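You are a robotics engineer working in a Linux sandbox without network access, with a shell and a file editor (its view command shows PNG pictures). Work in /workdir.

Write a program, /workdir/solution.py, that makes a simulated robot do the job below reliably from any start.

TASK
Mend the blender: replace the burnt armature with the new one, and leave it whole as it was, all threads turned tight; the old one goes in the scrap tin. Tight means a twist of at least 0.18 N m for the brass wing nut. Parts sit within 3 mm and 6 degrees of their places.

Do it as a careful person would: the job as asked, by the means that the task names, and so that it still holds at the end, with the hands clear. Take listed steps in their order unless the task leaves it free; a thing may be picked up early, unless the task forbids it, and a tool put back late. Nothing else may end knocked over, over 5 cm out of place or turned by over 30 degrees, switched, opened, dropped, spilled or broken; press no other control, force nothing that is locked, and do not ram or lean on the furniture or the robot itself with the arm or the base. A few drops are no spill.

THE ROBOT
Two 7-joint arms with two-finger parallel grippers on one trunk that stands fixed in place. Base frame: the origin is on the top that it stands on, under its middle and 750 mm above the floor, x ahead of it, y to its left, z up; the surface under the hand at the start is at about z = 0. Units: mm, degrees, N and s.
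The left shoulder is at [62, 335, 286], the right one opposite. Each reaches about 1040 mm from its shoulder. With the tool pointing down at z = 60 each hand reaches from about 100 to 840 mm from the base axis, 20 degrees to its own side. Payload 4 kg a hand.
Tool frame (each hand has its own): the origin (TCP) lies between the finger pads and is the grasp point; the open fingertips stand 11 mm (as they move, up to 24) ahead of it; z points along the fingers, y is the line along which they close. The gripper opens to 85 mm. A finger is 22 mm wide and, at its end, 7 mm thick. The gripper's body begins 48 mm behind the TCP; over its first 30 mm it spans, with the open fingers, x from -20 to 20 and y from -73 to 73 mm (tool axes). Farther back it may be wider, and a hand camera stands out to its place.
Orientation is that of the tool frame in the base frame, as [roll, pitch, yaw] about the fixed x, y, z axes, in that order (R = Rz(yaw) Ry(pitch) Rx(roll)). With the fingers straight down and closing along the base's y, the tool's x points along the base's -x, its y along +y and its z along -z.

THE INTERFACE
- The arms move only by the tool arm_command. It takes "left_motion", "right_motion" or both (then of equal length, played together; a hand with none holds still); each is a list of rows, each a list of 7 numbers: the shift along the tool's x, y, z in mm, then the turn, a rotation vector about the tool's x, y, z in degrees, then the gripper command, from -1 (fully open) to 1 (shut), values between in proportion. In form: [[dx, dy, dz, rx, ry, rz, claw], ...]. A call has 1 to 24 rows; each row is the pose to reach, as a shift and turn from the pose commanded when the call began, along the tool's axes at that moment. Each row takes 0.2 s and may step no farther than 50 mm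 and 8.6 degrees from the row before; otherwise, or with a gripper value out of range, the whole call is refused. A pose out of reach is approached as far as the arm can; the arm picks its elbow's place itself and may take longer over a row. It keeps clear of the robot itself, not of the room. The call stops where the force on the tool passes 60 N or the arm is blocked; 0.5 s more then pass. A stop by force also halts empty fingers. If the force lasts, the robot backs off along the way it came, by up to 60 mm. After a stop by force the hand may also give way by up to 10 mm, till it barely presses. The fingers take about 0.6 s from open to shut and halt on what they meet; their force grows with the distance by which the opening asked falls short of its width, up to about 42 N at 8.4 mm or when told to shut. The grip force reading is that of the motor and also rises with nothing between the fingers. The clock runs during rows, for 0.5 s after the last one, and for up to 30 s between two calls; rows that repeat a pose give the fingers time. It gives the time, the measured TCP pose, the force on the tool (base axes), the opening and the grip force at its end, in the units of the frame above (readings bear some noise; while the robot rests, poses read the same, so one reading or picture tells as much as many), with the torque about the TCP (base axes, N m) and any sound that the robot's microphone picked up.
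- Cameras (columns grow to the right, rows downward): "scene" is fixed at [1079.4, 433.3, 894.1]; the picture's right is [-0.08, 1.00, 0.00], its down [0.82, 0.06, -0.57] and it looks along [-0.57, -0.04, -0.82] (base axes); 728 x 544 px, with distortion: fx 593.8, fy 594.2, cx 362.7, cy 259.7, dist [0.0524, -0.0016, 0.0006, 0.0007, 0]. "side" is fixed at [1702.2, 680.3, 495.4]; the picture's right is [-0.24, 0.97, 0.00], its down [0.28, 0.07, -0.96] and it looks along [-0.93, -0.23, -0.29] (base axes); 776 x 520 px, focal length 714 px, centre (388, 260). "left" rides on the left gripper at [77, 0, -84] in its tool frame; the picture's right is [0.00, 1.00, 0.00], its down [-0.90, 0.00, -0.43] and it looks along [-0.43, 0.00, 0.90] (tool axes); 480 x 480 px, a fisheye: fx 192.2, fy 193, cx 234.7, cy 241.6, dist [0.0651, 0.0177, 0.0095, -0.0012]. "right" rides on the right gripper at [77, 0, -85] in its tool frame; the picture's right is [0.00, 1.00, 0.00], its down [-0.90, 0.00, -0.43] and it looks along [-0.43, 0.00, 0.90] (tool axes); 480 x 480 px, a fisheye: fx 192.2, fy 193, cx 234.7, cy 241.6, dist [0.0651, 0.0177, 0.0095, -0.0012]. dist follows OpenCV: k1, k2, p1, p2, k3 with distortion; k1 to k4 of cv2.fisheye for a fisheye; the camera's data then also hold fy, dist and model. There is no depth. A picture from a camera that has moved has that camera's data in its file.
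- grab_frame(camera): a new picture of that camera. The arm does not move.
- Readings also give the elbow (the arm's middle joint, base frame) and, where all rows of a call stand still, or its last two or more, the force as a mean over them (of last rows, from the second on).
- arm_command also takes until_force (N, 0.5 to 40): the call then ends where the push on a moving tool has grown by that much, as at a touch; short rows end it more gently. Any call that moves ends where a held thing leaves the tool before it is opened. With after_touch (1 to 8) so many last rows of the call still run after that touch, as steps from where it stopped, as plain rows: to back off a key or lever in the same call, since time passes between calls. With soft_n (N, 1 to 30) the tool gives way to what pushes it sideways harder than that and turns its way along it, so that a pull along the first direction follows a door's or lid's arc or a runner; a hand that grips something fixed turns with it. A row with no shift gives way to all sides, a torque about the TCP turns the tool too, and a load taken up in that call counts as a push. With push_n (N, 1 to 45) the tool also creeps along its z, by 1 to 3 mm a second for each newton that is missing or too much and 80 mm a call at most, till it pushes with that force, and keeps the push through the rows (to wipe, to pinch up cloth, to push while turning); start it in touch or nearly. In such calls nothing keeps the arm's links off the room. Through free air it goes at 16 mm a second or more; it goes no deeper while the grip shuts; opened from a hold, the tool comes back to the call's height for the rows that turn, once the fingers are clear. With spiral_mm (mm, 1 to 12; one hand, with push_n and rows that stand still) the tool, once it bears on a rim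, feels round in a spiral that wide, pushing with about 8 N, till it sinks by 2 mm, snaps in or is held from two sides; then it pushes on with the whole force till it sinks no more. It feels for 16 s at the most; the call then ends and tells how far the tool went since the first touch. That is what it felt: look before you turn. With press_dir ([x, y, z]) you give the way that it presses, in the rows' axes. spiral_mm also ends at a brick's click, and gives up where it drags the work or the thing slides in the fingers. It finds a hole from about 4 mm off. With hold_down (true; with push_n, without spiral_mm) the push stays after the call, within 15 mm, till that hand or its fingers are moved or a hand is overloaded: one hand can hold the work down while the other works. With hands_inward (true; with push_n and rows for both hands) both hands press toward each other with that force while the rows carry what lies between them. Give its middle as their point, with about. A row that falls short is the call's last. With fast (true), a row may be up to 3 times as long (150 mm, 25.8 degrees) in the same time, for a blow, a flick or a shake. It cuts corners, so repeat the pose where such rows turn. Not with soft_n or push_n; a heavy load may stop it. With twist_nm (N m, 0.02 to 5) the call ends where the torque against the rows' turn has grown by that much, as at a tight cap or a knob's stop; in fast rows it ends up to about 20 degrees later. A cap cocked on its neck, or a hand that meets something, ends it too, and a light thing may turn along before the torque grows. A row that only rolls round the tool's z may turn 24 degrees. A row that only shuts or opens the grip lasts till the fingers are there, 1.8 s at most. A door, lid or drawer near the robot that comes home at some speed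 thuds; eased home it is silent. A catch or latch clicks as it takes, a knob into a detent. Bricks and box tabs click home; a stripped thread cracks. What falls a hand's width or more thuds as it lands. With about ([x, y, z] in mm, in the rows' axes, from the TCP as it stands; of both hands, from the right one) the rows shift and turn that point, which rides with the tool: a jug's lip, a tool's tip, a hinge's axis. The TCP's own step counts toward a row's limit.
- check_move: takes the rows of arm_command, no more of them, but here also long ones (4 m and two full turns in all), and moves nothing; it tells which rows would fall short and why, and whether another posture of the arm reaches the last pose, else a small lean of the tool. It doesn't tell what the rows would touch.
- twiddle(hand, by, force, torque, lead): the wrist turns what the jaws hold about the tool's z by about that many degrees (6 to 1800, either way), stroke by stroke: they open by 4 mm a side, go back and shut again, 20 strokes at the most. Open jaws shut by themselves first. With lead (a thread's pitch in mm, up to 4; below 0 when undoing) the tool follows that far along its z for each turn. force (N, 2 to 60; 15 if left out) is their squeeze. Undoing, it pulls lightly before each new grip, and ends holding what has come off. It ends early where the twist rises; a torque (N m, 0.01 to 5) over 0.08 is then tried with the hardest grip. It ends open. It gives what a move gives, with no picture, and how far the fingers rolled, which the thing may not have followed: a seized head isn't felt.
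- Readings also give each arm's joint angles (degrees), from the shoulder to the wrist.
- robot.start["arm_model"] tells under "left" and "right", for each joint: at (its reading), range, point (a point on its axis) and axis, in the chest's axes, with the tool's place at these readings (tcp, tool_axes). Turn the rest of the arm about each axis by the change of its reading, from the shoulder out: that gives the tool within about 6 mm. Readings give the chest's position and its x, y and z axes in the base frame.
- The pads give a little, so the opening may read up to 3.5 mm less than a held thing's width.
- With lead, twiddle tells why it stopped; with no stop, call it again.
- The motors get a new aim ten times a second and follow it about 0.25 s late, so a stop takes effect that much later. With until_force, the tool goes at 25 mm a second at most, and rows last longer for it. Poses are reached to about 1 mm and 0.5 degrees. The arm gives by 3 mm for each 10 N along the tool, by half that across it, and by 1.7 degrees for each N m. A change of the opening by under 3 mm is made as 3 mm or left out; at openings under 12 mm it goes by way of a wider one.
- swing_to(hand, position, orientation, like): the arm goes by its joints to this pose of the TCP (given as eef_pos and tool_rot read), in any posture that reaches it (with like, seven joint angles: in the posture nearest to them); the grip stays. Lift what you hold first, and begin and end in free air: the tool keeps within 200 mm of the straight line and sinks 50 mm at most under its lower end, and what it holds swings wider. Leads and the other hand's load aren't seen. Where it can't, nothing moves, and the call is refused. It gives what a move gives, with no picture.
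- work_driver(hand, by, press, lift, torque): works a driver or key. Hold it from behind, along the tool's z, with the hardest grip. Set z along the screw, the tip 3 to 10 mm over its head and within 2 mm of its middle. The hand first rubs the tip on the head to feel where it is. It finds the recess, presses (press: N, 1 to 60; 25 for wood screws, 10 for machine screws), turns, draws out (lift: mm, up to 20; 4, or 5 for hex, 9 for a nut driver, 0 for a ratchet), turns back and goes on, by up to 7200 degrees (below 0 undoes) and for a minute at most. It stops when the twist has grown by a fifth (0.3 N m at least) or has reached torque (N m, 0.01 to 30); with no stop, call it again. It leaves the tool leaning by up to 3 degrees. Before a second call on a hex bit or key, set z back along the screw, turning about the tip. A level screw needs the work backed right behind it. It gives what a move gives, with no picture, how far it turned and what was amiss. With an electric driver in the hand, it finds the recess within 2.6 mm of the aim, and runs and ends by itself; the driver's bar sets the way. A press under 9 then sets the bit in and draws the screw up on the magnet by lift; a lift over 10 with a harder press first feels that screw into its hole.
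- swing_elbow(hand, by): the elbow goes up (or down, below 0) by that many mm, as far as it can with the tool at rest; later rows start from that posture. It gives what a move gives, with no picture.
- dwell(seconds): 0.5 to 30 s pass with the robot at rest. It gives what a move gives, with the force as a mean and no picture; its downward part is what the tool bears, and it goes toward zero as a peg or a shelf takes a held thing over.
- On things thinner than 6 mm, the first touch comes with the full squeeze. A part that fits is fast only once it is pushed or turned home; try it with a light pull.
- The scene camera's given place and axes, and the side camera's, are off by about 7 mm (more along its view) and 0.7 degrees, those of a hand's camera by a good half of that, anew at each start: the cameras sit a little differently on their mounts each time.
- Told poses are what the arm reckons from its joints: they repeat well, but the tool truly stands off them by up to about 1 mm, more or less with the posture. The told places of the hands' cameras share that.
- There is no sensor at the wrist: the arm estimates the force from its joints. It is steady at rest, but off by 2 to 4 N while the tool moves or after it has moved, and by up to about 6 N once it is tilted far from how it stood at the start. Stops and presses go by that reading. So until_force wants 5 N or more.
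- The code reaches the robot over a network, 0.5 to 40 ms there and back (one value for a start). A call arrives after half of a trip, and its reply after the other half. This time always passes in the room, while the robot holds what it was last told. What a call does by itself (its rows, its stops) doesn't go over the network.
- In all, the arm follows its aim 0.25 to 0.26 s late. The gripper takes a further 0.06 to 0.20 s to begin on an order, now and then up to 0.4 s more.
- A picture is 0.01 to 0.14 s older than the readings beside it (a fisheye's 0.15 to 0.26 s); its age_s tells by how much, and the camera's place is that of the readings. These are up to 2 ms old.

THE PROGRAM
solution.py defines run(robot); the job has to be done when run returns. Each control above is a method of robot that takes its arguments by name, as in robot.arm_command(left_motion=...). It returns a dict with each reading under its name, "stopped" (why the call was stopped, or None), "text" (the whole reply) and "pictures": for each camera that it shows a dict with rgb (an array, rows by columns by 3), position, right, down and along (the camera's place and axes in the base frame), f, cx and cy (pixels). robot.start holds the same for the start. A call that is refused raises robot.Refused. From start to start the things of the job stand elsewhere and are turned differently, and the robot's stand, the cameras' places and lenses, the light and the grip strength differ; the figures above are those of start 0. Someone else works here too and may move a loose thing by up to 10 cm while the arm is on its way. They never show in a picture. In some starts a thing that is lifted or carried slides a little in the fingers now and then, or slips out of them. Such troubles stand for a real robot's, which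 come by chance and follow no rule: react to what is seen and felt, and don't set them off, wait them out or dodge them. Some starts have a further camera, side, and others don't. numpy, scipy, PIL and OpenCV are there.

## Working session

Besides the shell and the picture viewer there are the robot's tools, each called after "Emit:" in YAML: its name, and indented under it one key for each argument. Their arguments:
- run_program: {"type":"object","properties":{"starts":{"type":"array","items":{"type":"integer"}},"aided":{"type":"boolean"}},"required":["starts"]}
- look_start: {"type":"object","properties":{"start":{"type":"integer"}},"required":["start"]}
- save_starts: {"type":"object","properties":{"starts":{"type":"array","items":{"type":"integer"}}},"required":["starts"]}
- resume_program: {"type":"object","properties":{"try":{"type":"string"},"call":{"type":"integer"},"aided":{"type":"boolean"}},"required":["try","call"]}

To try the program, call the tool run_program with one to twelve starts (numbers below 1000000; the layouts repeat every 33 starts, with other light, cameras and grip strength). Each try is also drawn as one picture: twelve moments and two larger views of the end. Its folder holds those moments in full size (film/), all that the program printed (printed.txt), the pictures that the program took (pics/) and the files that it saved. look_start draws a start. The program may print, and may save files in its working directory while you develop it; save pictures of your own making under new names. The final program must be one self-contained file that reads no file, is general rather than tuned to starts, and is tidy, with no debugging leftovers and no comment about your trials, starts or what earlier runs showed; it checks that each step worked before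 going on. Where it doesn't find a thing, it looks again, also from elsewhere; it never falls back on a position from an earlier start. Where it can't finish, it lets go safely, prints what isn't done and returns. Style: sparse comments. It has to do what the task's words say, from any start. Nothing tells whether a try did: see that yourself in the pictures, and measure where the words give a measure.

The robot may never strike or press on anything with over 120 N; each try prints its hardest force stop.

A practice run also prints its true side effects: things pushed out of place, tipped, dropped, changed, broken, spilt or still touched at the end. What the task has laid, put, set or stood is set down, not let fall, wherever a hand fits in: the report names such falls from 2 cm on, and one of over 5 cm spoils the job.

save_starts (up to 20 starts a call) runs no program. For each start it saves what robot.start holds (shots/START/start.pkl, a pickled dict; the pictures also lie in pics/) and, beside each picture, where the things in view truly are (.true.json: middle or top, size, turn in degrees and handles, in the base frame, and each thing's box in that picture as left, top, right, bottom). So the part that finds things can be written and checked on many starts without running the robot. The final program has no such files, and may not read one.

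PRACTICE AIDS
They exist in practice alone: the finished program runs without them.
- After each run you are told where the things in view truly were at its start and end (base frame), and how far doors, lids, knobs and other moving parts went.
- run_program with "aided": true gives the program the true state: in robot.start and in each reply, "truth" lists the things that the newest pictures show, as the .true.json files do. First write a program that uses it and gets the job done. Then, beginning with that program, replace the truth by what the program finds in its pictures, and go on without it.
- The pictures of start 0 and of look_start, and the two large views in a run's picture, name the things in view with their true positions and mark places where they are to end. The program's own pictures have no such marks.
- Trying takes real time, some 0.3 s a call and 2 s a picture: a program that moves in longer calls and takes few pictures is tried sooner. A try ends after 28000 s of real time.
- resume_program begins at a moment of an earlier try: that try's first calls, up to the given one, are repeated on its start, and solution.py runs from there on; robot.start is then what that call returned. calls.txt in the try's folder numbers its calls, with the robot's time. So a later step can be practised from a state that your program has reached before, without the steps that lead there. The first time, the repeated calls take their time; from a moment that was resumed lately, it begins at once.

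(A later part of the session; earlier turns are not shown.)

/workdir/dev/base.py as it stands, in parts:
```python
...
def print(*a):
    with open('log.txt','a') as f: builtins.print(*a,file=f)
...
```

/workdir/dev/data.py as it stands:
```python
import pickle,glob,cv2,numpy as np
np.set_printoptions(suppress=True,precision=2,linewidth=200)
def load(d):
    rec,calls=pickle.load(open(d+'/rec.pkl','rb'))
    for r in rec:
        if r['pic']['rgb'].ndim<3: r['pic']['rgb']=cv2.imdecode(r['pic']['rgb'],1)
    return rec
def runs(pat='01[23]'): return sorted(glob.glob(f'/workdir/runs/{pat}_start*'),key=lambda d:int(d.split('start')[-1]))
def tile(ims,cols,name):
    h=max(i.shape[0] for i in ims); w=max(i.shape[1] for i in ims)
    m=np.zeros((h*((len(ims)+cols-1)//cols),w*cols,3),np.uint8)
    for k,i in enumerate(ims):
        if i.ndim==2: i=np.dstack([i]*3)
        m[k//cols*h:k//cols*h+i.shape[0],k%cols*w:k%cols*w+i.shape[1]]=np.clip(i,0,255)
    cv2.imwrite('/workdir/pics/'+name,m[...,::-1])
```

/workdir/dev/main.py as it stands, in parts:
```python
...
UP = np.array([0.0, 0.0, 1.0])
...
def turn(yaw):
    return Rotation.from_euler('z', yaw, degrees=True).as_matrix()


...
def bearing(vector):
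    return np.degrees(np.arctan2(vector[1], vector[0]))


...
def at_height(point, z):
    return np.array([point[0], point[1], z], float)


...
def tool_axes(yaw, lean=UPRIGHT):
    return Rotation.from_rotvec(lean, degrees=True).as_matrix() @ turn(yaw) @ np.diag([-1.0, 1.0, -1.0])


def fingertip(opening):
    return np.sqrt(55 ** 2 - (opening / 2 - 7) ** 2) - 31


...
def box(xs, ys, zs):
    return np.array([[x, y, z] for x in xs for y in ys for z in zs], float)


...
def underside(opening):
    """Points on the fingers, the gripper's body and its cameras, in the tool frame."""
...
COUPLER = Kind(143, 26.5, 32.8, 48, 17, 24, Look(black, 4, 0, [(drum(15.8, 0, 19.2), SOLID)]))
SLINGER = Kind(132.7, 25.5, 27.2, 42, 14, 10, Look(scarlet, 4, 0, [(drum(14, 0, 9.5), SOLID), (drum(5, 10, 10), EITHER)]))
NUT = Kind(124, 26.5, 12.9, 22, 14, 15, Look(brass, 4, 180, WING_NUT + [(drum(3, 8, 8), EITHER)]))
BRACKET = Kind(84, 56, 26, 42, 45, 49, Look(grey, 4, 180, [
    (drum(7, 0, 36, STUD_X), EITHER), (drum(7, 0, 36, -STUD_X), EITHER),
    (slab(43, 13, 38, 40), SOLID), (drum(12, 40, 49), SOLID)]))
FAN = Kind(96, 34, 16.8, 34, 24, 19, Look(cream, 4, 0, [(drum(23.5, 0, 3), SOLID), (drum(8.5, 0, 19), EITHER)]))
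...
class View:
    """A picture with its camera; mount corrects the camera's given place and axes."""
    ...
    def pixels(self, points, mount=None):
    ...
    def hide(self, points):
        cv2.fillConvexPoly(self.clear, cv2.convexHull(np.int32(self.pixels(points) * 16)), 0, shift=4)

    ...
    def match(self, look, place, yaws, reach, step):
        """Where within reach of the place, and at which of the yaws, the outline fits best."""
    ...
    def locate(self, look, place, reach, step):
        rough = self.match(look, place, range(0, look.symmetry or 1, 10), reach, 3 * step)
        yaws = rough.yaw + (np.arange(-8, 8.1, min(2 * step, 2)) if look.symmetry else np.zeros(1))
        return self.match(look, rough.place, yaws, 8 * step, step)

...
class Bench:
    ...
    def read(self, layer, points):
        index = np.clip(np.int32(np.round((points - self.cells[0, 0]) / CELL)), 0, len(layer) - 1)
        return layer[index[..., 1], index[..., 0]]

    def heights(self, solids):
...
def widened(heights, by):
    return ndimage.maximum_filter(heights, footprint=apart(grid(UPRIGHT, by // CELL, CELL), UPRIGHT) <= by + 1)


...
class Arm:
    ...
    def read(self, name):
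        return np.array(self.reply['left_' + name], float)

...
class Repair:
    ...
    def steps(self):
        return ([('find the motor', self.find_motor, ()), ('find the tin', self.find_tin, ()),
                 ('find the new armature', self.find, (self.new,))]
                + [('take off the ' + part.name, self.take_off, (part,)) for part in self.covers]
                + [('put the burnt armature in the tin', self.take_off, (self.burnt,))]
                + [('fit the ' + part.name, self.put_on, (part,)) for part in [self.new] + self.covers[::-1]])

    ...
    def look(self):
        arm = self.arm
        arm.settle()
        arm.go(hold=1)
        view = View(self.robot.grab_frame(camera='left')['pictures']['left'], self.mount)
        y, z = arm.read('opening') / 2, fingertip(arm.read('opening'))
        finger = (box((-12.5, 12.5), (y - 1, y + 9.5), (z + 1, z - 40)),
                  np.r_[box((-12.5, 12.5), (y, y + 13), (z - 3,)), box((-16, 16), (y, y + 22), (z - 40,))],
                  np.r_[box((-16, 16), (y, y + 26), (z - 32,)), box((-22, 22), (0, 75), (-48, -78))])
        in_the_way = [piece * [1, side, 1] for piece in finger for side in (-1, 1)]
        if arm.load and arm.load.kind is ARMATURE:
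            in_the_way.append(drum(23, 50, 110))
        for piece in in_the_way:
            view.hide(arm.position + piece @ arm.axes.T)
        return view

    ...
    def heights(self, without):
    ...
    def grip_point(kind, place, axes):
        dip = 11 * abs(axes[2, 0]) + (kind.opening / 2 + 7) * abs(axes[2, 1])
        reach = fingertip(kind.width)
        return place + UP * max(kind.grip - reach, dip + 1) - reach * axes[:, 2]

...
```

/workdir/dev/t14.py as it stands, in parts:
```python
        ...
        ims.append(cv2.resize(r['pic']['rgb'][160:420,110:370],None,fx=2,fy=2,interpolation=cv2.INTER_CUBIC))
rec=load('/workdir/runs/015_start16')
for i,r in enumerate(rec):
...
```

View /workdir/pics/a.png

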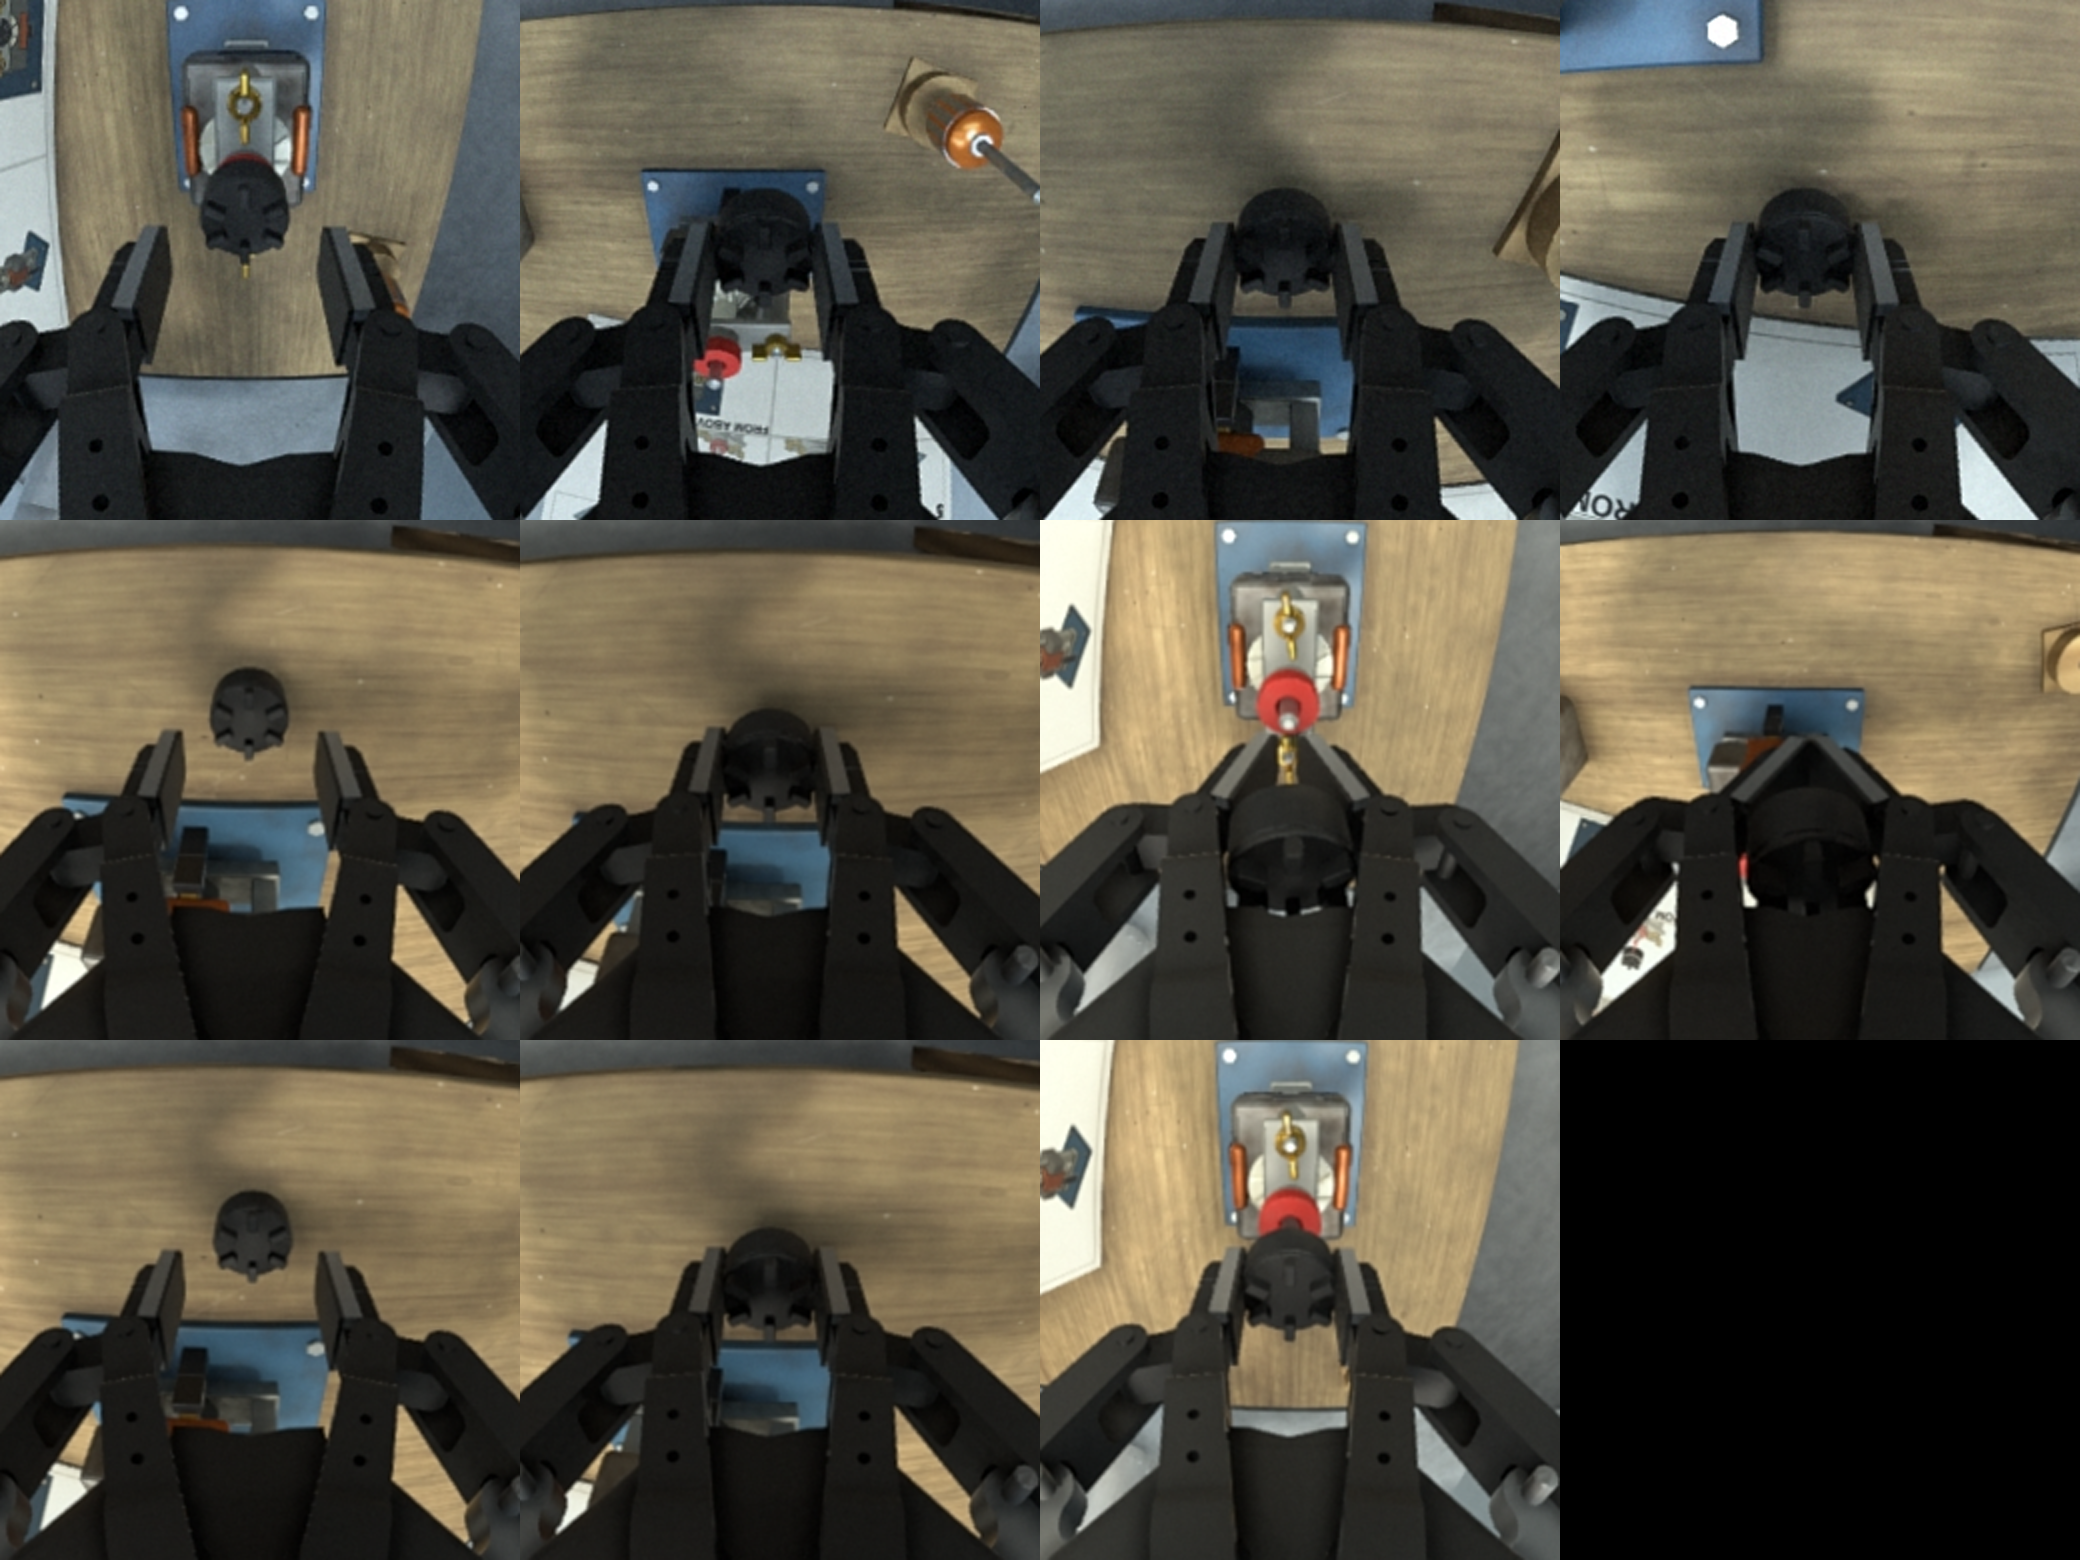

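```bash
cd /workdir && cat runs/015_start16/printed.txt | cut -c1-400; sed -n '/put_on jar/,$p' runs/015_start16/log.txt | cut -c1-190 | head -90
```

```text
Stopped: the jar coupler stands 2 mm proud of its seat. Not done: fit the jar coupler.
 962.0  > put_on jar coupler
 962.0   > pick jar coupler
 962.0    = plan_grip jar coupler (135.02,[ 0. -0.  0.])
 963.0    . #524 arm_c [594.2 493.1 200.2] y-135 F [-1.2 -0.3 -0.5] Tz -0.37 w 48.0 
 967.3    . #525 arm_c [654.8 393.9  60.8] y-225 F [-0.4  0.5 -1.7] Tz 0.11 w 48.0 
 968.2    . #526 swing [655.3 394.3  61.6] y-225 F [-0.3 -0.2 -1.6] Tz -0.21 w 48.0 
 969.1    . #527 arm_c [655.4 394.2  61.8] y-225 F [-0.4 -0.2 -1.7] Tz -0.2 w 48.0 
 969.1    . pic 59
 969.1    = locate black [655.3 393.8   0. ] 12 0.25 <0.87 [657.5 392.5   0. ] 0.0>
 970.0    . #529 arm_c [656.2 394.   61.5] y-225 F [-0.5  0.1 -1.4] Tz -0.24 w 48.0 
 972.1    . #530 arm_c [656.2 394.1  26.7] y-225 F [-0.9  0.7 -0.1] Tz -0.08 w 48.0 
 973.2    . #531 arm_c [656.2 394.1  26.8] y-225 F [-0.8  0.8  0.1] Tz -0.08 w 32.7 
 974.2    . #532 arm_c [656.3 393.7  47.2] y-225 F [-1.5  2.3 -1.1] Tz -0.01 w 32.7 
 975.1     . #533 arm_c [656.2 393.9  46.7] y-225 F [-1.5  2.3 -1.1] Tz -0.01 w 32.7 
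 975.1     . pic 60
 975.1    = seen_in_hand jar coupler -0.00 (1.84,0.00)
 975.1   = pick (0.14,0.00)
 979.6   . #535 arm_c [595.5 493.3 200. ] y-135 F [0.7 1.8 1.5] Tz -0.05 w 35.7 
 980.5    . #536 arm_c [595.5 493.2 200. ] y-135 F [0.8 1.9 0.9] Tz -0.03 w 35.7 
 980.5    . pic 61
 980.5   = check_motor  True
 980.5   > insert jar coupler [595.2 493.7 169.5]
 981.5    . #538 arm_c [594.7 493.4 190.8] y-135 F [ 0.9  0.7 -0.4] Tz -0.13 w 35.7 
 983.8    . #539 arm_c [595.8 494.  174.7] y-135 F [0.8 0.2 1.7] Tz 0.09 w 35.7 STOP
 985.4    . #540 arm_c [596.  493.6 164.6] y-135 F [-0.7 -1.   6.5] Tz 0.11 w 35.7 
 985.4   = insert False
 985.4   > park jar coupler
 985.4    = free_spot jar coupler [225. 135. 315.  45. 405.] [0. 0. 0.] ([655.3 393.8   0. ],135.02)
 988.9    . #541 arm_c [655.6 393.9 200.3] y-225 F [-1.6  0.8 -0.8] Tz -0.03 w 36.9 
 989.8     . #542 swing [655.4 393.5 200.3] y-225 F [-0.4  1.4 -0.9] Tz -0.1 w 36.9 
 990.7     . #543 arm_c [655.4 393.7 200.4] y-225 F [-0.4  1.5 -0.9] Tz -0.09 w 36.9 
 990.7     . pic 62
 990.7    = is_bare [655.3 393.8   0. ] 17 True
 992.2    . #545 arm_c [655.4 393.6  86.5] y-225 F [ 0.3 -1.5  0. ] Tz -0.03 w 36.9 
 994.3    . #546 arm_c [655.5 393.5  46.3] y-225 F [ 0.  -0.9 -1.1] Tz 0.07 w 36.9 
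 996.4    . #547 arm_c [655.1 394.   22.7] y-225 F [ 0.5  2.5 -1.3] Tz 0.1 w 36.9 
 998.0    . #548 arm_c [655.1 393.7  57.9] y-225 F [0.7 1.3 0.4] Tz -0.22 w 48.0 
 998.0   > pick jar coupler
 998.0    = plan_grip jar coupler (135.02,[ 0. -0.  0.])
 998.7    . #549 arm_c [655.2 393.9  57.4] y-225 F [0.7 1.3 0.4] Tz -0.22 w 48.0 
1001.8    . #550 arm_c [655.6 393.9  61.8] y-225 F [ 0.1  0.8 -0.3] Tz -0.12 w 48.0 
1002.7    . #551 arm_c [655.3 393.9  61.8] y-225 F [ 0.   0.9 -0.8] Tz -0.13 w 48.0 
1002.7    . pic 63
1002.7    = locate black [655.3 393.8   0. ] 12 0.25 <0.87 [655.3 392.5   0. ] 0.0>
1003.6    . #553 arm_c [653.9 393.4  61.4] y-225 F [ 0.1  1.1 -0.4] Tz -0.13 w 48.0 
1005.8    . #554 arm_c [654.  393.6  26.1] y-225 F [-0.6  0.8  1.2] Tz 0.16 w 48.0 
1007.2    . #555 arm_c [654.  393.6  27. ] y-225 F [-0.2  0.8  1.2] Tz 0.07 w 32.7 
1008.2    . #556 arm_c [654.2 394.   46.8] y-225 F [0.1 1.  0.8] Tz -0.18 w 32.7 
1009.1     . #557 arm_c [654.  394.   46.4] y-225 F [0.1 0.9 0.9] Tz -0.17 w 32.7 
1009.1     . pic 64
1009.1    = seen_in_hand jar coupler -0.00 (2.40,0.00)
1009.1   = pick (0.71,0.00)
1013.7   . #559 arm_c [595.2 493.6 199.9] y-135 F [-0.4  0.1 -0.1] Tz -0.01 w 32.7 
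1014.6    . #560 arm_c [595.2 493.5 199.9] y-135 F [-0.4  0.1 -0.1] Tz 0.0 w 32.7 
1014.6    . pic 65
1014.6   = check_motor  True
1014.6   > insert jar coupler [594.8 493.3 169.5]
1015.6    . #562 arm_c [595.  493.4 190.6] y-135 F [-1.8  0.4  0.6] Tz -0.03 w 32.7 
1017.6    . #563 arm_c [595.2 493.4 178. ] y-135 F [-1.3  1.7  0.1] Tz 0.03 w 32.7 STOP
1019.3    . #564 arm_c [596.  494.  170.6] y-135 F [-3.1  0.1 13.4] Tz 0.09 w 32.7 
1019.3   = insert True
1021.6   . #565 arm_c [594.7 493.6 200.8] y-135 F [-0.3  0.4  0.1] Tz -0.28 w 48.0 
1021.6   > press_home jar coupler
1022.4    . #566 arm_c [595.4 494.1 212.9] y-135 F [-0.2  0.2 -0.8] Tz -0.14 w 48.0 
1023.3    . #567 swing [595.2 494.  212.6] y-135 F [-0.5  0.   0.3] Tz -0.14 w 48.0 
1024.6    . #568 arm_c [595.4 494.1 212.4] y-135 F [-0.3  1.4  1.5] Tz 0.02 w 0.0 
1029.9    . #569 arm_c [595.9 494.1 192.4] y-135 F [-4.1 -4.  24.5] Tz 0.0 w 0.0 
1031.0    . #570 arm_c [595.9 494.1 192.4] y-135 F [-4.1 -4.  24.5] Tz -0.01 w 0.0 
1032.5    . #571 arm_c [595.1 493.7 213.1] y-135 F [-0.9  0.1 -1.5] Tz -0.07 w 0.0 
1037.9    . #572 arm_c [596.3 494.4 192.3] y-135 F [-3.8  0.9 18.3] Tz -0.04 w 0.0 
1039.8    . #573 arm_c [596.8 495.1 192.2] y-135 F [-4.1 -0.5 30.8] Tz -0.06 w 0.0 
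1041.5    . #574 arm_c [595.5 493.9 213.5] y-135 F [-0.1 -1.2 -0.2] Tz -0.06 w 0.0 
1041.5   EXC press_home Stuck('the jar coupler stands 2 mm proud of its seat')
1041.5  EXC put_on Stuck('the jar coupler stands 2 mm proud of its seat')
1041.5  > withdraw 
1042.4   . #575 arm_c [595.5 493.7 212.3] y-135 F [-0.4 -1.  -0.5] Tz -0.04 w 9.9 
1044.1   . #576 arm_c [595.4 493.6 300.4] y-135 F [0.9 0.3 0.1] Tz -0.19 w 9.9 
```

```bash
cd /workdir && grep -v ' \. ' runs/015_start16/log.txt | cut -c1-170 | sed 's/  */ /g' | grep -v 'check_motor\|is_bare\|free_spot'
```

```text
 0.0 > find_motor 
 3.0 = locate bluish [590. 515. 0.] 60 1.50 <0.81 [587. 515. 0.] 46.0>
 3.0 = locate bluish [510. 425. 0.] 60 1.50 <0.29 [538.5 495.5 0. ] 136.0>
 3.0 = locate bluish [630. 400. 0.] 60 1.50 <0.15 [603. 470.5 0. ] 134.0>
 3.0 = locate bluish [590. 500. 0.] 60 1.50 <0.84 [597.5 506. 0. ] 46.0>
 3.0 = locate bluish [505. 415. 0.] 60 1.50 <0.35 [571. 482.5 0. ] 44.0>
 3.0 = locate bluish [625. 385. 0.] 60 1.50 <0.23 [647.5 434.5 0. ] 142.0>
 3.0 = locate bluish [600. 485. 0.] 60 1.50 <0.81 [601.5 492.5 0. ] 44.0>
 3.0 = locate bluish [495. 425. 0.] 60 1.50 <0.23 [553.5 444.5 0. ] 46.0>
 3.0 = locate bluish [595. 605. 0.] 60 1.50 <0.16 [640. 605. 0.] 28.0>
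 3.0 = locate bluish [595. 500. 0.] 60 1.50 <0.87 [593.5 494. 0. ] 44.0>
 3.0 = locate bluish [715. 500. 0.] 60 1.50 <0.17 [644.5 476. 0. ] 138.0>
 3.0 = locate bluish [645. 210. 0.] 60 1.50 <0.35 [636. 204. 0.] 44.0>
 3.0 > measure_motor <0.54 [593.5 494. 0. ] 44.0>
 9.7 = locate bluish [593.5 494. 0. ] 120 1.50 <0.69 [599.5 483.5 0. ] 44.0>
 21.1 = locate bluish [599.5 483.5 0. ] 30 1 <0.64 [602.5 484.5 0. ] 44.0>
 21.1 = locate bluish [599.5 483.5 0. ] 30 1 <0.62 [589.5 485.5 0. ] 44.0>
 21.1 = locate bluish [599.5 483.5 0. ] 30 1 <0.65 [589.5 502.5 0. ] 44.0>
 21.1 = locate bluish [599.5 483.5 0. ] 30 1 <0.64 [601.5 502.5 0. ] 42.0>
 34.4 = locate brass_on_steel [571.4 469.9 124. ] 5 0.25 <0.67 [570.2 468.9 124. ] 44.0>
 34.4 = locate brass_on_steel [571.4 469.9 124. ] 5 0.25 <0.63 [572.7 469.2 124. ] 43.0>
 34.4 = locate brass_on_steel [619.9 517.6 124. ] 5 0.25 <0.57 [620.7 516.6 124. ] 45.0>
 34.4 = locate brass_on_steel [619.9 517.6 124. ] 5 0.25 <0.64 [620.4 517.8 124. ] 44.5>
 34.4 = locate brass_on_steel [571.4 469.9 124. ] 5 0.25 <0.63 [569.4 471.2 124. ] 45.0>
 34.4 = locate brass_on_steel [619.9 517.6 124. ] 5 0.25 <0.64 [617.9 518.8 124. ] 43.5>
 34.4 = locate brass_on_steel [571.2 469.7 124. ] 3 0.25 <0.67 [571. 469.7 124. ] 44.0>
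 34.4 = locate brass_on_steel [571.2 469.7 124. ] 3 0.25 <0.63 [571.7 470. 124. ] 45.0>
 34.4 = locate brass_on_steel [619.3 517.8 124. ] 3 0.25 <0.58 [619.6 517.8 124. ] 45.5>
 34.4 = locate brass_on_steel [619.3 517.8 124. ] 3 0.25 <0.65 [619.3 517.3 124. ] 44.5>
 34.4 = locate brass_on_steel [571.2 469.7 124. ] 3 0.25 <0.64 [570.7 470. 124. ] 45.0>
 34.4 = locate brass_on_steel [619.3 517.8 124. ] 3 0.25 <0.64 [618.8 518. 124. ] 45.0>
 34.4 = measure_motor True
 34.4 MOTOR <0.23 [595.3 493.8 0. ] 225.0> [-0.99, -1.69, -17.03, 0.27, 0.15, -0.72]
 34.4 > find_tin 
 34.4 = search dull [595.3 493.8 0. ] 360 2 (<0.87 [773.3 657.8 0. ] 44.0>,<0.73 [813.3 113.8 0. ] 18.0>,<0.64 [787.3 673.8 0. ] 54.0>,<0.53 [931.3 137.8 0. 
 34.4 > find new armature
 34.4 = search copper [595.3 493.8 10. ] 360 1 (<0.59 [473.3 245.8 10. ] 0.0>,<0.51 [771.3 864.8 10. ] 0.0>,<0.42 [829.3 864.8 10. ] 0.0>,<0.36 [752.3 776.8 10. ]
 47.2 = locate copper [473.3 245.8 10. ] 15 0.50 <0.89 [472.8 242.8 10. ] 0.0>
 47.2 > take_off jar coupler
 60.8 > park jar coupler
 69.5 = seen_in_hand jar coupler 0.00 (1.70,0.00)
 73.6 > take_off water slinger
 85.6 > park water slinger
 94.4 = seen_in_hand water slinger 0.00 (0.99,0.00)
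 98.6 > take_off first wing nut
 105.8 > unscrew first wing nut
 111.2 = locate brass_on_steel [571.2 469.7 124. ] 3 0.25 <0.31 [570. 469.2 124. ] 46.0>
 111.2 = wings first wing nut 0.00 46.00
 223.3 = unscrew True
 225.0 > park first wing nut
 236.5 = seen_in_hand first wing nut 22.50 (1.68,8.00)
 240.9 > take_off second wing nut
 248.9 > unscrew second wing nut
 252.2 = locate brass_on_steel [619.3 517.8 124. ] 3 0.25 <0.62 [619.3 518.3 124. ] 45.5>
 252.2 = wings second wing nut 0.00 45.50
 366.6 = unscrew True
 368.3 > park second wing nut
 379.8 = seen_in_hand second wing nut 22.50 (4.30,2.00)
 384.0 > take_off top bracket
 400.9 > park top bracket
 409.1 = seen_in_hand top bracket 0.00 (2.12,-0.50)
 413.8 > take_off cooling fan
 427.3 > park cooling fan
 435.5 = seen_in_hand cooling fan 0.00 (1.27,0.00)
 439.6 > take_off burnt armature
 454.2 > scrap burnt armature
 454.2 = plan_scrap burnt armature (-181.00,224.00,[ -0.6 -32. 0. ],[722.1 658.7 108.3])
 458.4 = locate dull [773.3 657.8 0. ] 25 1 <0.87 [774.3 657.8 0. ] 46.0>
 458.4 = tin_stands True
 463.3 = locate dull [773.3 657.8 0. ] 25 1 <0.80 [774.3 656.8 0. ] 44.0>
 463.3 = tin_stands True
 468.6 > put_on new armature
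 468.6 > pick new armature
 468.6 = plan_grip new armature (225.02,[-0. -0. 0.])
 476.1 = locate copper [472.8 242.8 10. ] 12 0.25 <0.79 [472.3 243.3 10. ] 0.0>
 483.6 = pick (0.00,0.00)
 488.6 > insert new armature [595.3 493.8 145. ]
 497.0 = insert True
 499.5 > put_on cooling fan
 499.5 > pick cooling fan
 499.5 = plan_grip cooling fan (225.02,[ 0. -0. 0.])
 505.3 = locate cream [445.3 348.8 0. ] 12 0.25 <0.91 [446.8 349.5 0. ] 0.0>
 511.3 = seen_in_hand cooling fan -0.00 (1.98,0.00)
 511.3 = pick (0.71,0.00)
 516.0 > insert cooling fan [594.8 493.3 130. ]
 523.0 = insert True
 525.7 > put_on top bracket
 525.7 > pick top bracket
 525.7 = plan_grip top bracket (225.02,[ 0. -0. 0.])
 531.0 = locate grey [400.3 428.8 0. ] 12 0.25 <0.92 [401.3 430. 0. ] 45.5>
 537.7 = seen_in_hand top bracket -0.00 (3.11,-0.50)
 537.7 = pick (0.99,-0.50)
 543.4 > insert top bracket [594.6 493. 140. ]
 551.5 = insert True
 553.4 > put_on second wing nut
 553.4 > pick second wing nut
 553.4 = plan_grip second wing nut (202.52,[ 0. -0. 0.])
 559.3 = locate brass [555.3 353.8 0. ] 12 0.25 <0.66 [555.5 353. 0. ] 45.5>
 565.4 = seen_in_hand second wing nut -22.50 (2.02,-3.00)
 565.4 > park second wing nut
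 578.8 = plan_grip second wing nut (113.00,[ 0. -0. 0.])
 584.3 = locate brass [595.3 348.8 0. ] 12 0.25 <0.76 [595.3 349. 0. ] 134.0>
 590.3 = seen_in_hand second wing nut -22.50 (1.63,-4.50)
 590.3 = pick (1.63,-0.00)
 597.7 > insert second wing nut [618.7 516.3 156.5]
 600.8 = insert True
 600.8 > screw_down second wing nut
 726.8 > tighten 67.52
 732.2 = tighten True
 734.5 > put_on first wing nut
 734.5 > pick first wing nut
 734.5 = plan_grip first wing nut (202.52,[ 6.5 -4.6 0. ])
 741.0 = locate brass [500.3 403.8 0. ] 12 0.25 <0.79 [501. 404.3 0. ] 46.5>
 747.1 > park first wing nut
 758.0 = plan_grip first wing nut (204.00,[ 1.1 -7.9 0. ])
 763.7 = locate brass [510.3 393.8 0. ] 12 0.25 <0.82 [509. 390.8 0. ] 44.5>
 769.2 > park first wing nut
 780.9 = plan_grip first wing nut (202.00,[ 0. -0. 0.])
 787.2 = locate brass [515.3 383.8 0. ] 12 0.25 <0.74 [513. 383.3 0. ] 41.5>
 793.4 = seen_in_hand first wing nut -22.50 (2.66,-4.50)
 793.4 = pick (0.98,-0.00)
 798.4 > insert first wing nut [570.9 468.8 156.5]
 802.7 = insert True
 802.7 > screw_down first wing nut
 930.5 > tighten 67.52
 935.9 = tighten True
 937.8 > put_on water slinger
 937.8 > pick water slinger
 937.8 = plan_grip water slinger (135.02,[ 0. -0. 0.])
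 944.5 = locate scarlet [460.3 508.8 0. ] 12 0.25 <0.90 [461.3 507.8 0. ] 0.0>
 950.5 = seen_in_hand water slinger -0.00 (2.12,0.00)
 950.5 = pick (1.13,0.00)
 956.0 > insert water slinger [594.5 493. 158.2]
 960.1 = insert True
 962.0 > put_on jar coupler
 962.0 > pick jar coupler
 962.0 = plan_grip jar coupler (135.02,[ 0. -0. 0.])
 969.1 = locate black [655.3 393.8 0. ] 12 0.25 <0.87 [657.5 392.5 0. ] 0.0>
 975.1 = seen_in_hand jar coupler -0.00 (1.84,0.00)
 975.1 = pick (0.14,0.00)
 980.5 > insert jar coupler [595.2 493.7 169.5]
 985.4 = insert False
 985.4 > park jar coupler
 998.0 > pick jar coupler
 998.0 = plan_grip jar coupler (135.02,[ 0. -0. 0.])
1002.7 = locate black [655.3 393.8 0. ] 12 0.25 <0.87 [655.3 392.5 0. ] 0.0>
1009.1 = seen_in_hand jar coupler -0.00 (2.40,0.00)
1009.1 = pick (0.71,0.00)
1014.6 > insert jar coupler [594.8 493.3 169.5]
1019.3 = insert True
1021.6 > press_home jar coupler
1041.5 EXC press_home Stuck('the jar coupler stands 2 mm proud of its seat')
1041.5 EXC put_on Stuck('the jar coupler stands 2 mm proud of its seat')
1041.5 > withdraw 
```

```bash
cd /workdir/dev && cat > replay.py <<'E'
"""replay(dir, stop=None): runs main.run against the recorded replies; returns the Repair"""
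import pickle,cv2,numpy as np,os,sys
from data import *
class End(Exception): pass
class Replay:
    class Refused(Exception): pass
    def __init__(s,d,npics=10**9):
        x=pickle.load(open(d+'/rec.pkl','rb')); s.calls=list(x[1]); s.rec=load(d); s.n=0; s.npics=npics
        s.start=x[2] if len(x)>2 else pickle.load(open('/workdir/shots/%s/start.pkl'%d.split('start')[-1],'rb'))
    def grab_frame(s,camera):
        if s.n>=min(s.npics,len(s.rec)): raise End
        s.n+=1; return {'pictures':{camera:s.rec[s.n-1]['pic']}}
    def __getattr__(s,n):
        def g(**k):
            if not s.calls: raise End
            return s.calls.pop(0)
        return g
def replay(M,d,npics=10**9):
    r=M.Repair(Replay(d,npics))
    try:
        for name,f,a in r.steps(): f(*a)
    except End: pass
    except M.Stuck as e: print('stuck',e)
    return r
E
sed -i 's/rec,calls=pickle.load(open(d+.\/rec.pkl.,.rb.))/rec,calls=pickle.load(open(d+"\/rec.pkl","rb"))[:2]/' data.py
cat > t15.py <<'E'
from replay import *
import main as M
d='/workdir/runs/015_start16'
rec=load(d)
i=[k for k,r in enumerate(rec) if 'put_on first' in r['tag']][0]
w=[k for k,r in enumerate(rec) if 'wings' in r['tag']]
h=[k for k,r in enumerate(rec) if 'seen_in_hand' in r['tag'] and 'nut' in r['tag']]
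r=replay(M,d,i)
p=r.nuts[0]; print(p.place,p.yaw,r.obstacles.keys())
H=r.heights(p)
im=np.dstack([H,r.bench.bare*80,H*0]); im=cv2.resize(im.astype('f4'),None,fx=3,fy=3,interpolation=0)
axes=M.tool_axes(p.yaw-22.5); tcp=r.grip_point(M.NUT,p.place,axes)
pts=tcp+M.underside(22)@axes.T
for q in pts:
    bad=r.bench.read(M.widened(H,5),q)+3>q[2] and r.bench.read(M.widened(H,5),q)>1
    if bad: print('bad',q,r.bench.read(M.widened(H,5),q))
    cv2.circle(im,tuple(np.int32((q-r.bench.cells[0,0])[:2]/5*3).tolist()),1,(0,0,255) if bad else (255,255,255),-1)
ims=[im[100:580,100:580]]+[cv2.resize(rec[k]['pic']['rgb'][170:330,160:320],None,fx=3,fy=3,interpolation=cv2.INTER_CUBIC) for k in w+h]
tile(ims[:8],4,'a.png')
E
python t15.py
```

```text
[500.27 403.76   0.  ] 45.01727242968309 dict_keys(['block', 'scrap'])
```

View /workdir/pics/a.png

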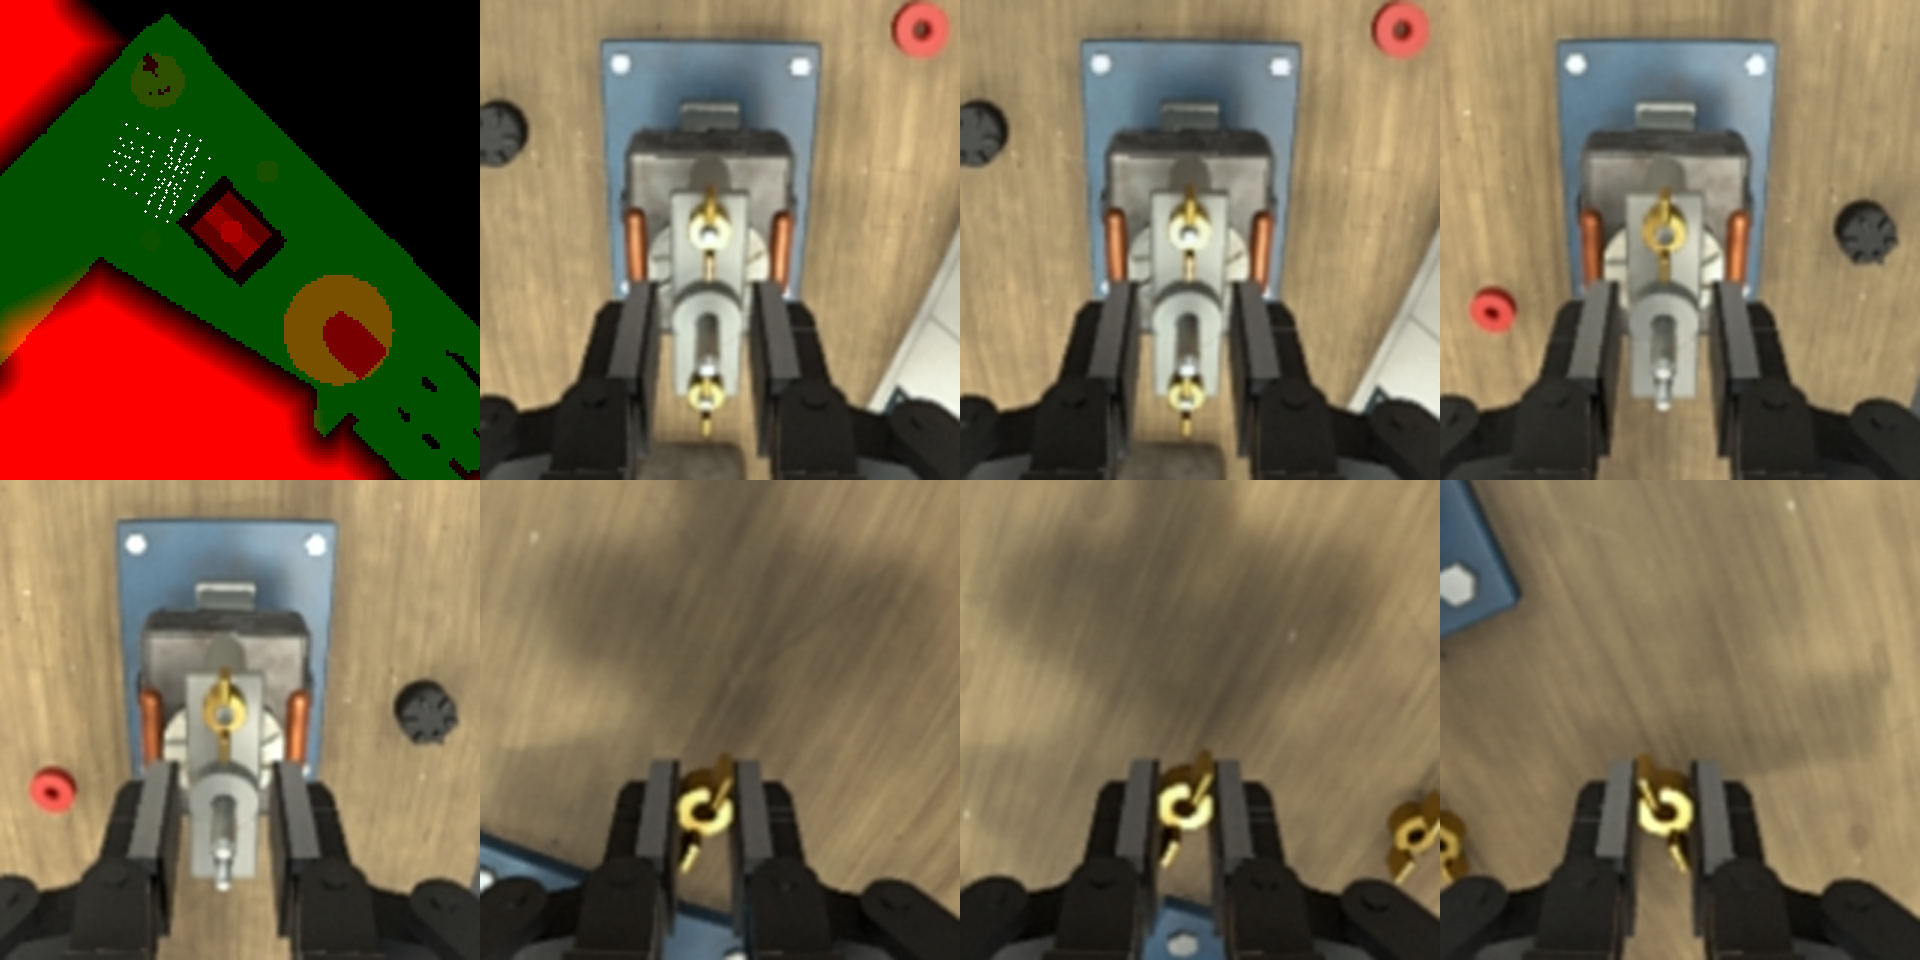

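```bash
cd /workdir/dev && python - <<'E'
from data import *
import pickle
cal=pickle.load(open('cal.pkl','rb')); k=list(cal)[0]; print(len(cal),k,cal[k])
rec=load(runs()[3]); print([r['tag'] for r in rec]); print(rec[0].keys()); print([t['name'] for t in rec[0]['truth']])
E
grep -n "fan" /workdir/runs/015_start15/log.txt | cut -c1-150 | sed 's/  */ /g'
```

```text
15 /workdir/runs/012_start0 [ -2.67   0.13   6.88   0.26  -0.2   -0.06 594.67 494.74  44.78]
['survey', 'survey', 'survey', 'cal', 'cal', 'cal', 'cal', 'before coupler', 'gripped coupler', 'lifted coupler', 'low coupler', 'parked coupler', 'before slinger', 'gripped slinger', 'lifted slinger', 'low slinger', 'parked slinger', 'before nut', 'gripped nut', 'lifted nut', 'low nut', 'parked nut', 'before nut', 'gripped nut', 'lifted nut', 'low nut', 'parked nut', 'before bracket', 'gripped bracket', 'lifted bracket', 'low bracket', 'parked bracket', 'before fan', 'gripped fan', 'lifted fan', 'low fan', 'parked fan', 'before burnt', 'gripped burnt', 'lifted burnt', 'tin burnt', 'tinned', 'empty', 'seek new', 'near new', 'near new', 'gripped new', 'raised new', 'over new', 'after new', 'seek fan', 'near fan', 'gripped fan', 'raised fan', 'over fan', 'on fan', 'after fan', 'seek bracket', 'near bracket', 'gripped bracket', 'raised bracket', 'over bracket', 'on bracket', 'after bracket', 'seek nut', 'near nut', 'gripped nut', 'raised nut', 'over nut', 'on nut', 'after nut', 'seek nut', 'near nut', 'gripped nut', 'raised nut', 'over nut', 'on nut', 'after nut', 'seek slinger', 'near slinger', 'gripped slinger', 'raised slinger', 'over slinger', 'on slinger', 'after slinger', 'seek coupler', 'near coupler', 'gripped coupler', 'raised coupler', 'over coupler', 'on coupler', 'after coupler', 'end']
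dict_keys(['tag', 'pic', 'truth', 'pose', 'w', 'q', 't'])
['new armature', 'cream cooling fan', 'top bracket', 'red water slinger', 'black jar coupler', 'brass wing nut', 'brass wing nut', 'burnt armature', 'mixer tray', 'blender motor frame', 'scrap tin', 'wooden armature block', 'blender leaflet']
304: 420.4 > take_off cooling fan
314: 435.2 > park cooling fan
315: 435.2 = free_spot cooling fan [225.2 135.2 315.2 45.2 405.2] [0. 0. 0.] ([644.6 639.4 0. ],225.18)
324: 444.2 = seen_in_hand cooling fan 0.00 (0.99,0.00)
374: 513.2 > put_on cooling fan
375: 513.2 > pick cooling fan
376: 513.2 = plan_grip cooling fan (150.18,[ -4.7 -15.3 0. ])
387: 526.6 > park cooling fan
388: 526.6 = free_spot cooling fan [150.2] [ -4.7 -15.3 0. ] ([479.6 414.4 0. ],150.18)
397: 539.1 = plan_grip cooling fan (255.18,[ 0. -0. 0.])
405: 548.0 = plan_grip cooling fan (255.18,[ 0. -0. 0.])
417: 559.1 = seen_in_hand cooling fan -0.00 (1.12,0.00)
423: 564.4 > insert cooling fan [594.5 494.4 130. ]
```

```bash
cd /workdir/dev && cat > t16.py <<'E'
from data import *
import pickle,sys, main as M
from main import *
cal=pickle.load(open('cal.pkl','rb'))
K=dict(coupler=COUPLER,slinger=SLINGER,nut=NUT,bracket=BRACKET,fan=FAN)
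def view(r,mount):
    v=View(r['pic'],mount); y,z=r['w']/2,fingertip(r['w'])
    finger = (box((-12.5, 12.5), (y - 1, y + 9.5), (z + 1, z - 40)),
                  np.r_[box((-12.5, 12.5), (y, y + 13), (z - 3,)), box((-16, 16), (y, y + 22), (z - 40,))],
                  np.r_[box((-16, 16), (y, y + 26), (z - 32,)), box((-22, 22), (0, 75), (-48, -78))])
    for p in finger:
        for s in (-1,1): v.hide(r['pose'][0]+(p*[1,s,1])@r['pose'][1].T)
    return v
if __name__=='__main__':
  A=[];B=[];S=[]
  for d in runs():
    rec=load(d); mount=cal[d][:6]; a=[];b=[];s=[]
    for i,r in enumerate(rec):
        if r['tag'].startswith('low '):
            k=K[r['tag'].split()[1]]; p,R=r['pose']; yaw=bearing(-R[:,0])
            foot=p+k.grip*R[:,2]
            yaws=yaw+(np.r_[np.arange(-8,8.1,1)-22.5,np.arange(-8,8.1,1)+22.5] if k is NUT else np.zeros(1))
            one=view(r,mount).match(k.look,foot,yaws,6,0.2); a.append((one.place-foot)@R[:,0]); s.append(one.score)
            q=rec[i+1]; spot=at_height(q['pose'][0],0)
            one=view(q,mount).locate(k.look,spot,8,0.25); b.append((one.place-spot)@R[:,0]); s.append(one.score)
    print(d[-7:],np.round(a,1),np.round(b,1),np.round(s[4:8],2)); A.append(a);B.append(b);S.append(s)
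  A=np.array(A);B=np.array(B)
  for X in (A,B):
    m=np.median(A,1,keepdims=True); print('part effect',np.median(X-m,0),'sd',np.std(X-m,0))
  print(np.min(S,0), rec[10]['pose'][0],rec[11]['pose'][0])
E
python t16.py
```

```text
_start0 [1.1 0.7 1.3 0.8 2.  0. ] [ 1.4  0.9 -0.   0.3  2.3  1.2] [0.79 0.86 0.74 0.86]
_start1 [ 0.7  0.3  1.6  1.3  2.8 -0.1] [ 1.2 -0.4  1.3  0.1  2.1  0.5] [0.85 0.86 0.82 0.87]
_start2 [0.1 0.6 1.  0.8 0.8 0.6] [ 0.   0.2 -0.2  0.7  1.4  1.4] [0.71 0.85 0.71 0.85]
_start3 [ 0.8 -0.3  0.5  0.9  2.1  0.8] [ 1.1 -0.  -0.4  0.1  1.1  1.9] [0.81 0.86 0.79 0.87]
_start4 [ 0.3  0.   0.8  0.8  2.3 -0.7] [ 0.  -0.  -0.6  0.2  1.2  0.7] [0.77 0.86 0.77 0.86]
_start5 [ 0.3 -0.1  0.7  1.7  1.1 -0.6] [ 0.5  0.4  0.1  0.3  0.5 -0.2] [0.73 0.84 0.75 0.84]
_start6 [0.4 0.  0.8 1.3 2.4 1.3] [ 0.5  0.4  0.1 -0.3  0.7  2.8] [0.77 0.85 0.77 0.85]
_start7 [-0.1 -1.3  1.1  1.3  1.8 -0.3] [ 0.7 -1.2  0.4  0.2  0.9  0.9] [0.76 0.85 0.74 0.86]
_start8 [ 0.4 -0.6 -0.1  1.8  2.5  0.4] [ 0.9  0.2  0.3 -0.2  0.7  1.2] [0.77 0.86 0.81 0.86]
_start9 [ 0.7 -1.   1.6  2.2  1.6  0.4] [ 1.4 -0.7 -0.2  0.2  0.5  0.7] [0.78 0.84 0.83 0.85]
start10 [-0.4 -0.6  0.3 -0.1  2.1 -0.1] [-0.4 -0.5  0.9 -0.4  0.9 -0.4] [0.75 0.86 0.74 0.85]
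start11 [ 0.6 -0.6  0.3  0.8  1.4 -0.3] [ 0.5  0.  -1.   0.4  2.1  0. ] [0.69 0.84 0.72 0.85]
start12 [ 0.1 -0.7  1.   1.1  2.  -0.6] [ 0.2 -0.7  0.6 -0.2  1.2  0.4] [0.77 0.86 0.75 0.87]
start13 [1.  0.4 0.9 1.4 2.  0.3] [1.4 1.1 0.5 0.7 2.1 1.2] [0.77 0.86 0.76 0.86]
start14 [0.6 0.3 1.1 1.  2.  0. ] [ 0.9 -0.2 -0.2 -0.5  2.5  1.4] [0.76 0.86 0.77 0.85]
part effect [-0.25 -0.74  0.36  0.32  1.27 -0.71] sd [0.25 0.53 0.34 0.44 0.56 0.48]
part effect [ 0.12 -0.53 -0.88 -0.65  0.7   0.26] sd [0.37 0.58 0.68 0.42 0.66 0.66]
[0.8  0.86 0.76 0.89 0.69 0.84 0.71 0.84 0.77 0.88 0.85 0.82] [619.6 362.9  36.1] [619.6 363.1  61.2]
```

```bash
cd /workdir/dev && cat > t17.py <<'E'
from t16 import *
d=runs()[4]; rec=load(d); mount=cal[d][:6]; ims=[]
for i,r in enumerate(rec):
    if r['tag'] in('low bracket','parked bracket','low nut','parked nut','low fan','parked fan') and i not in (25,26):
        k=K[r['tag'].split()[1]]; p,R=r['pose']; yaw=bearing(-R[:,0])-22.5*(k is NUT)
        foot=p+k.grip*R[:,2] if 'low' in r['tag'] else at_height(p,0)
        v=view(r,mount); c=v.pixels(foot+UP*k.height/2); h=25 if k is NUT else 75; s=300//h
        o=np.int32(c)-h; im=cv2.resize(r['pic']['rgb'][o[1]:o[1]+2*h,o[0]:o[0]+2*h],None,fx=s,fy=s,interpolation=cv2.INTER_CUBIC)
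        for piece,role in k.look.pieces:
            px=(v.pixels(foot+piece@turn(yaw).T)-o+0.5)*s-0.5
            cv2.polylines(im,[cv2.convexHull(np.int32(px))],True,(0,255,0) if role==1 else (0,120,255),1)
        ims.append(im)
tile(ims,3,'a.png')
E
python t17.py
```

```text
(no output)
```

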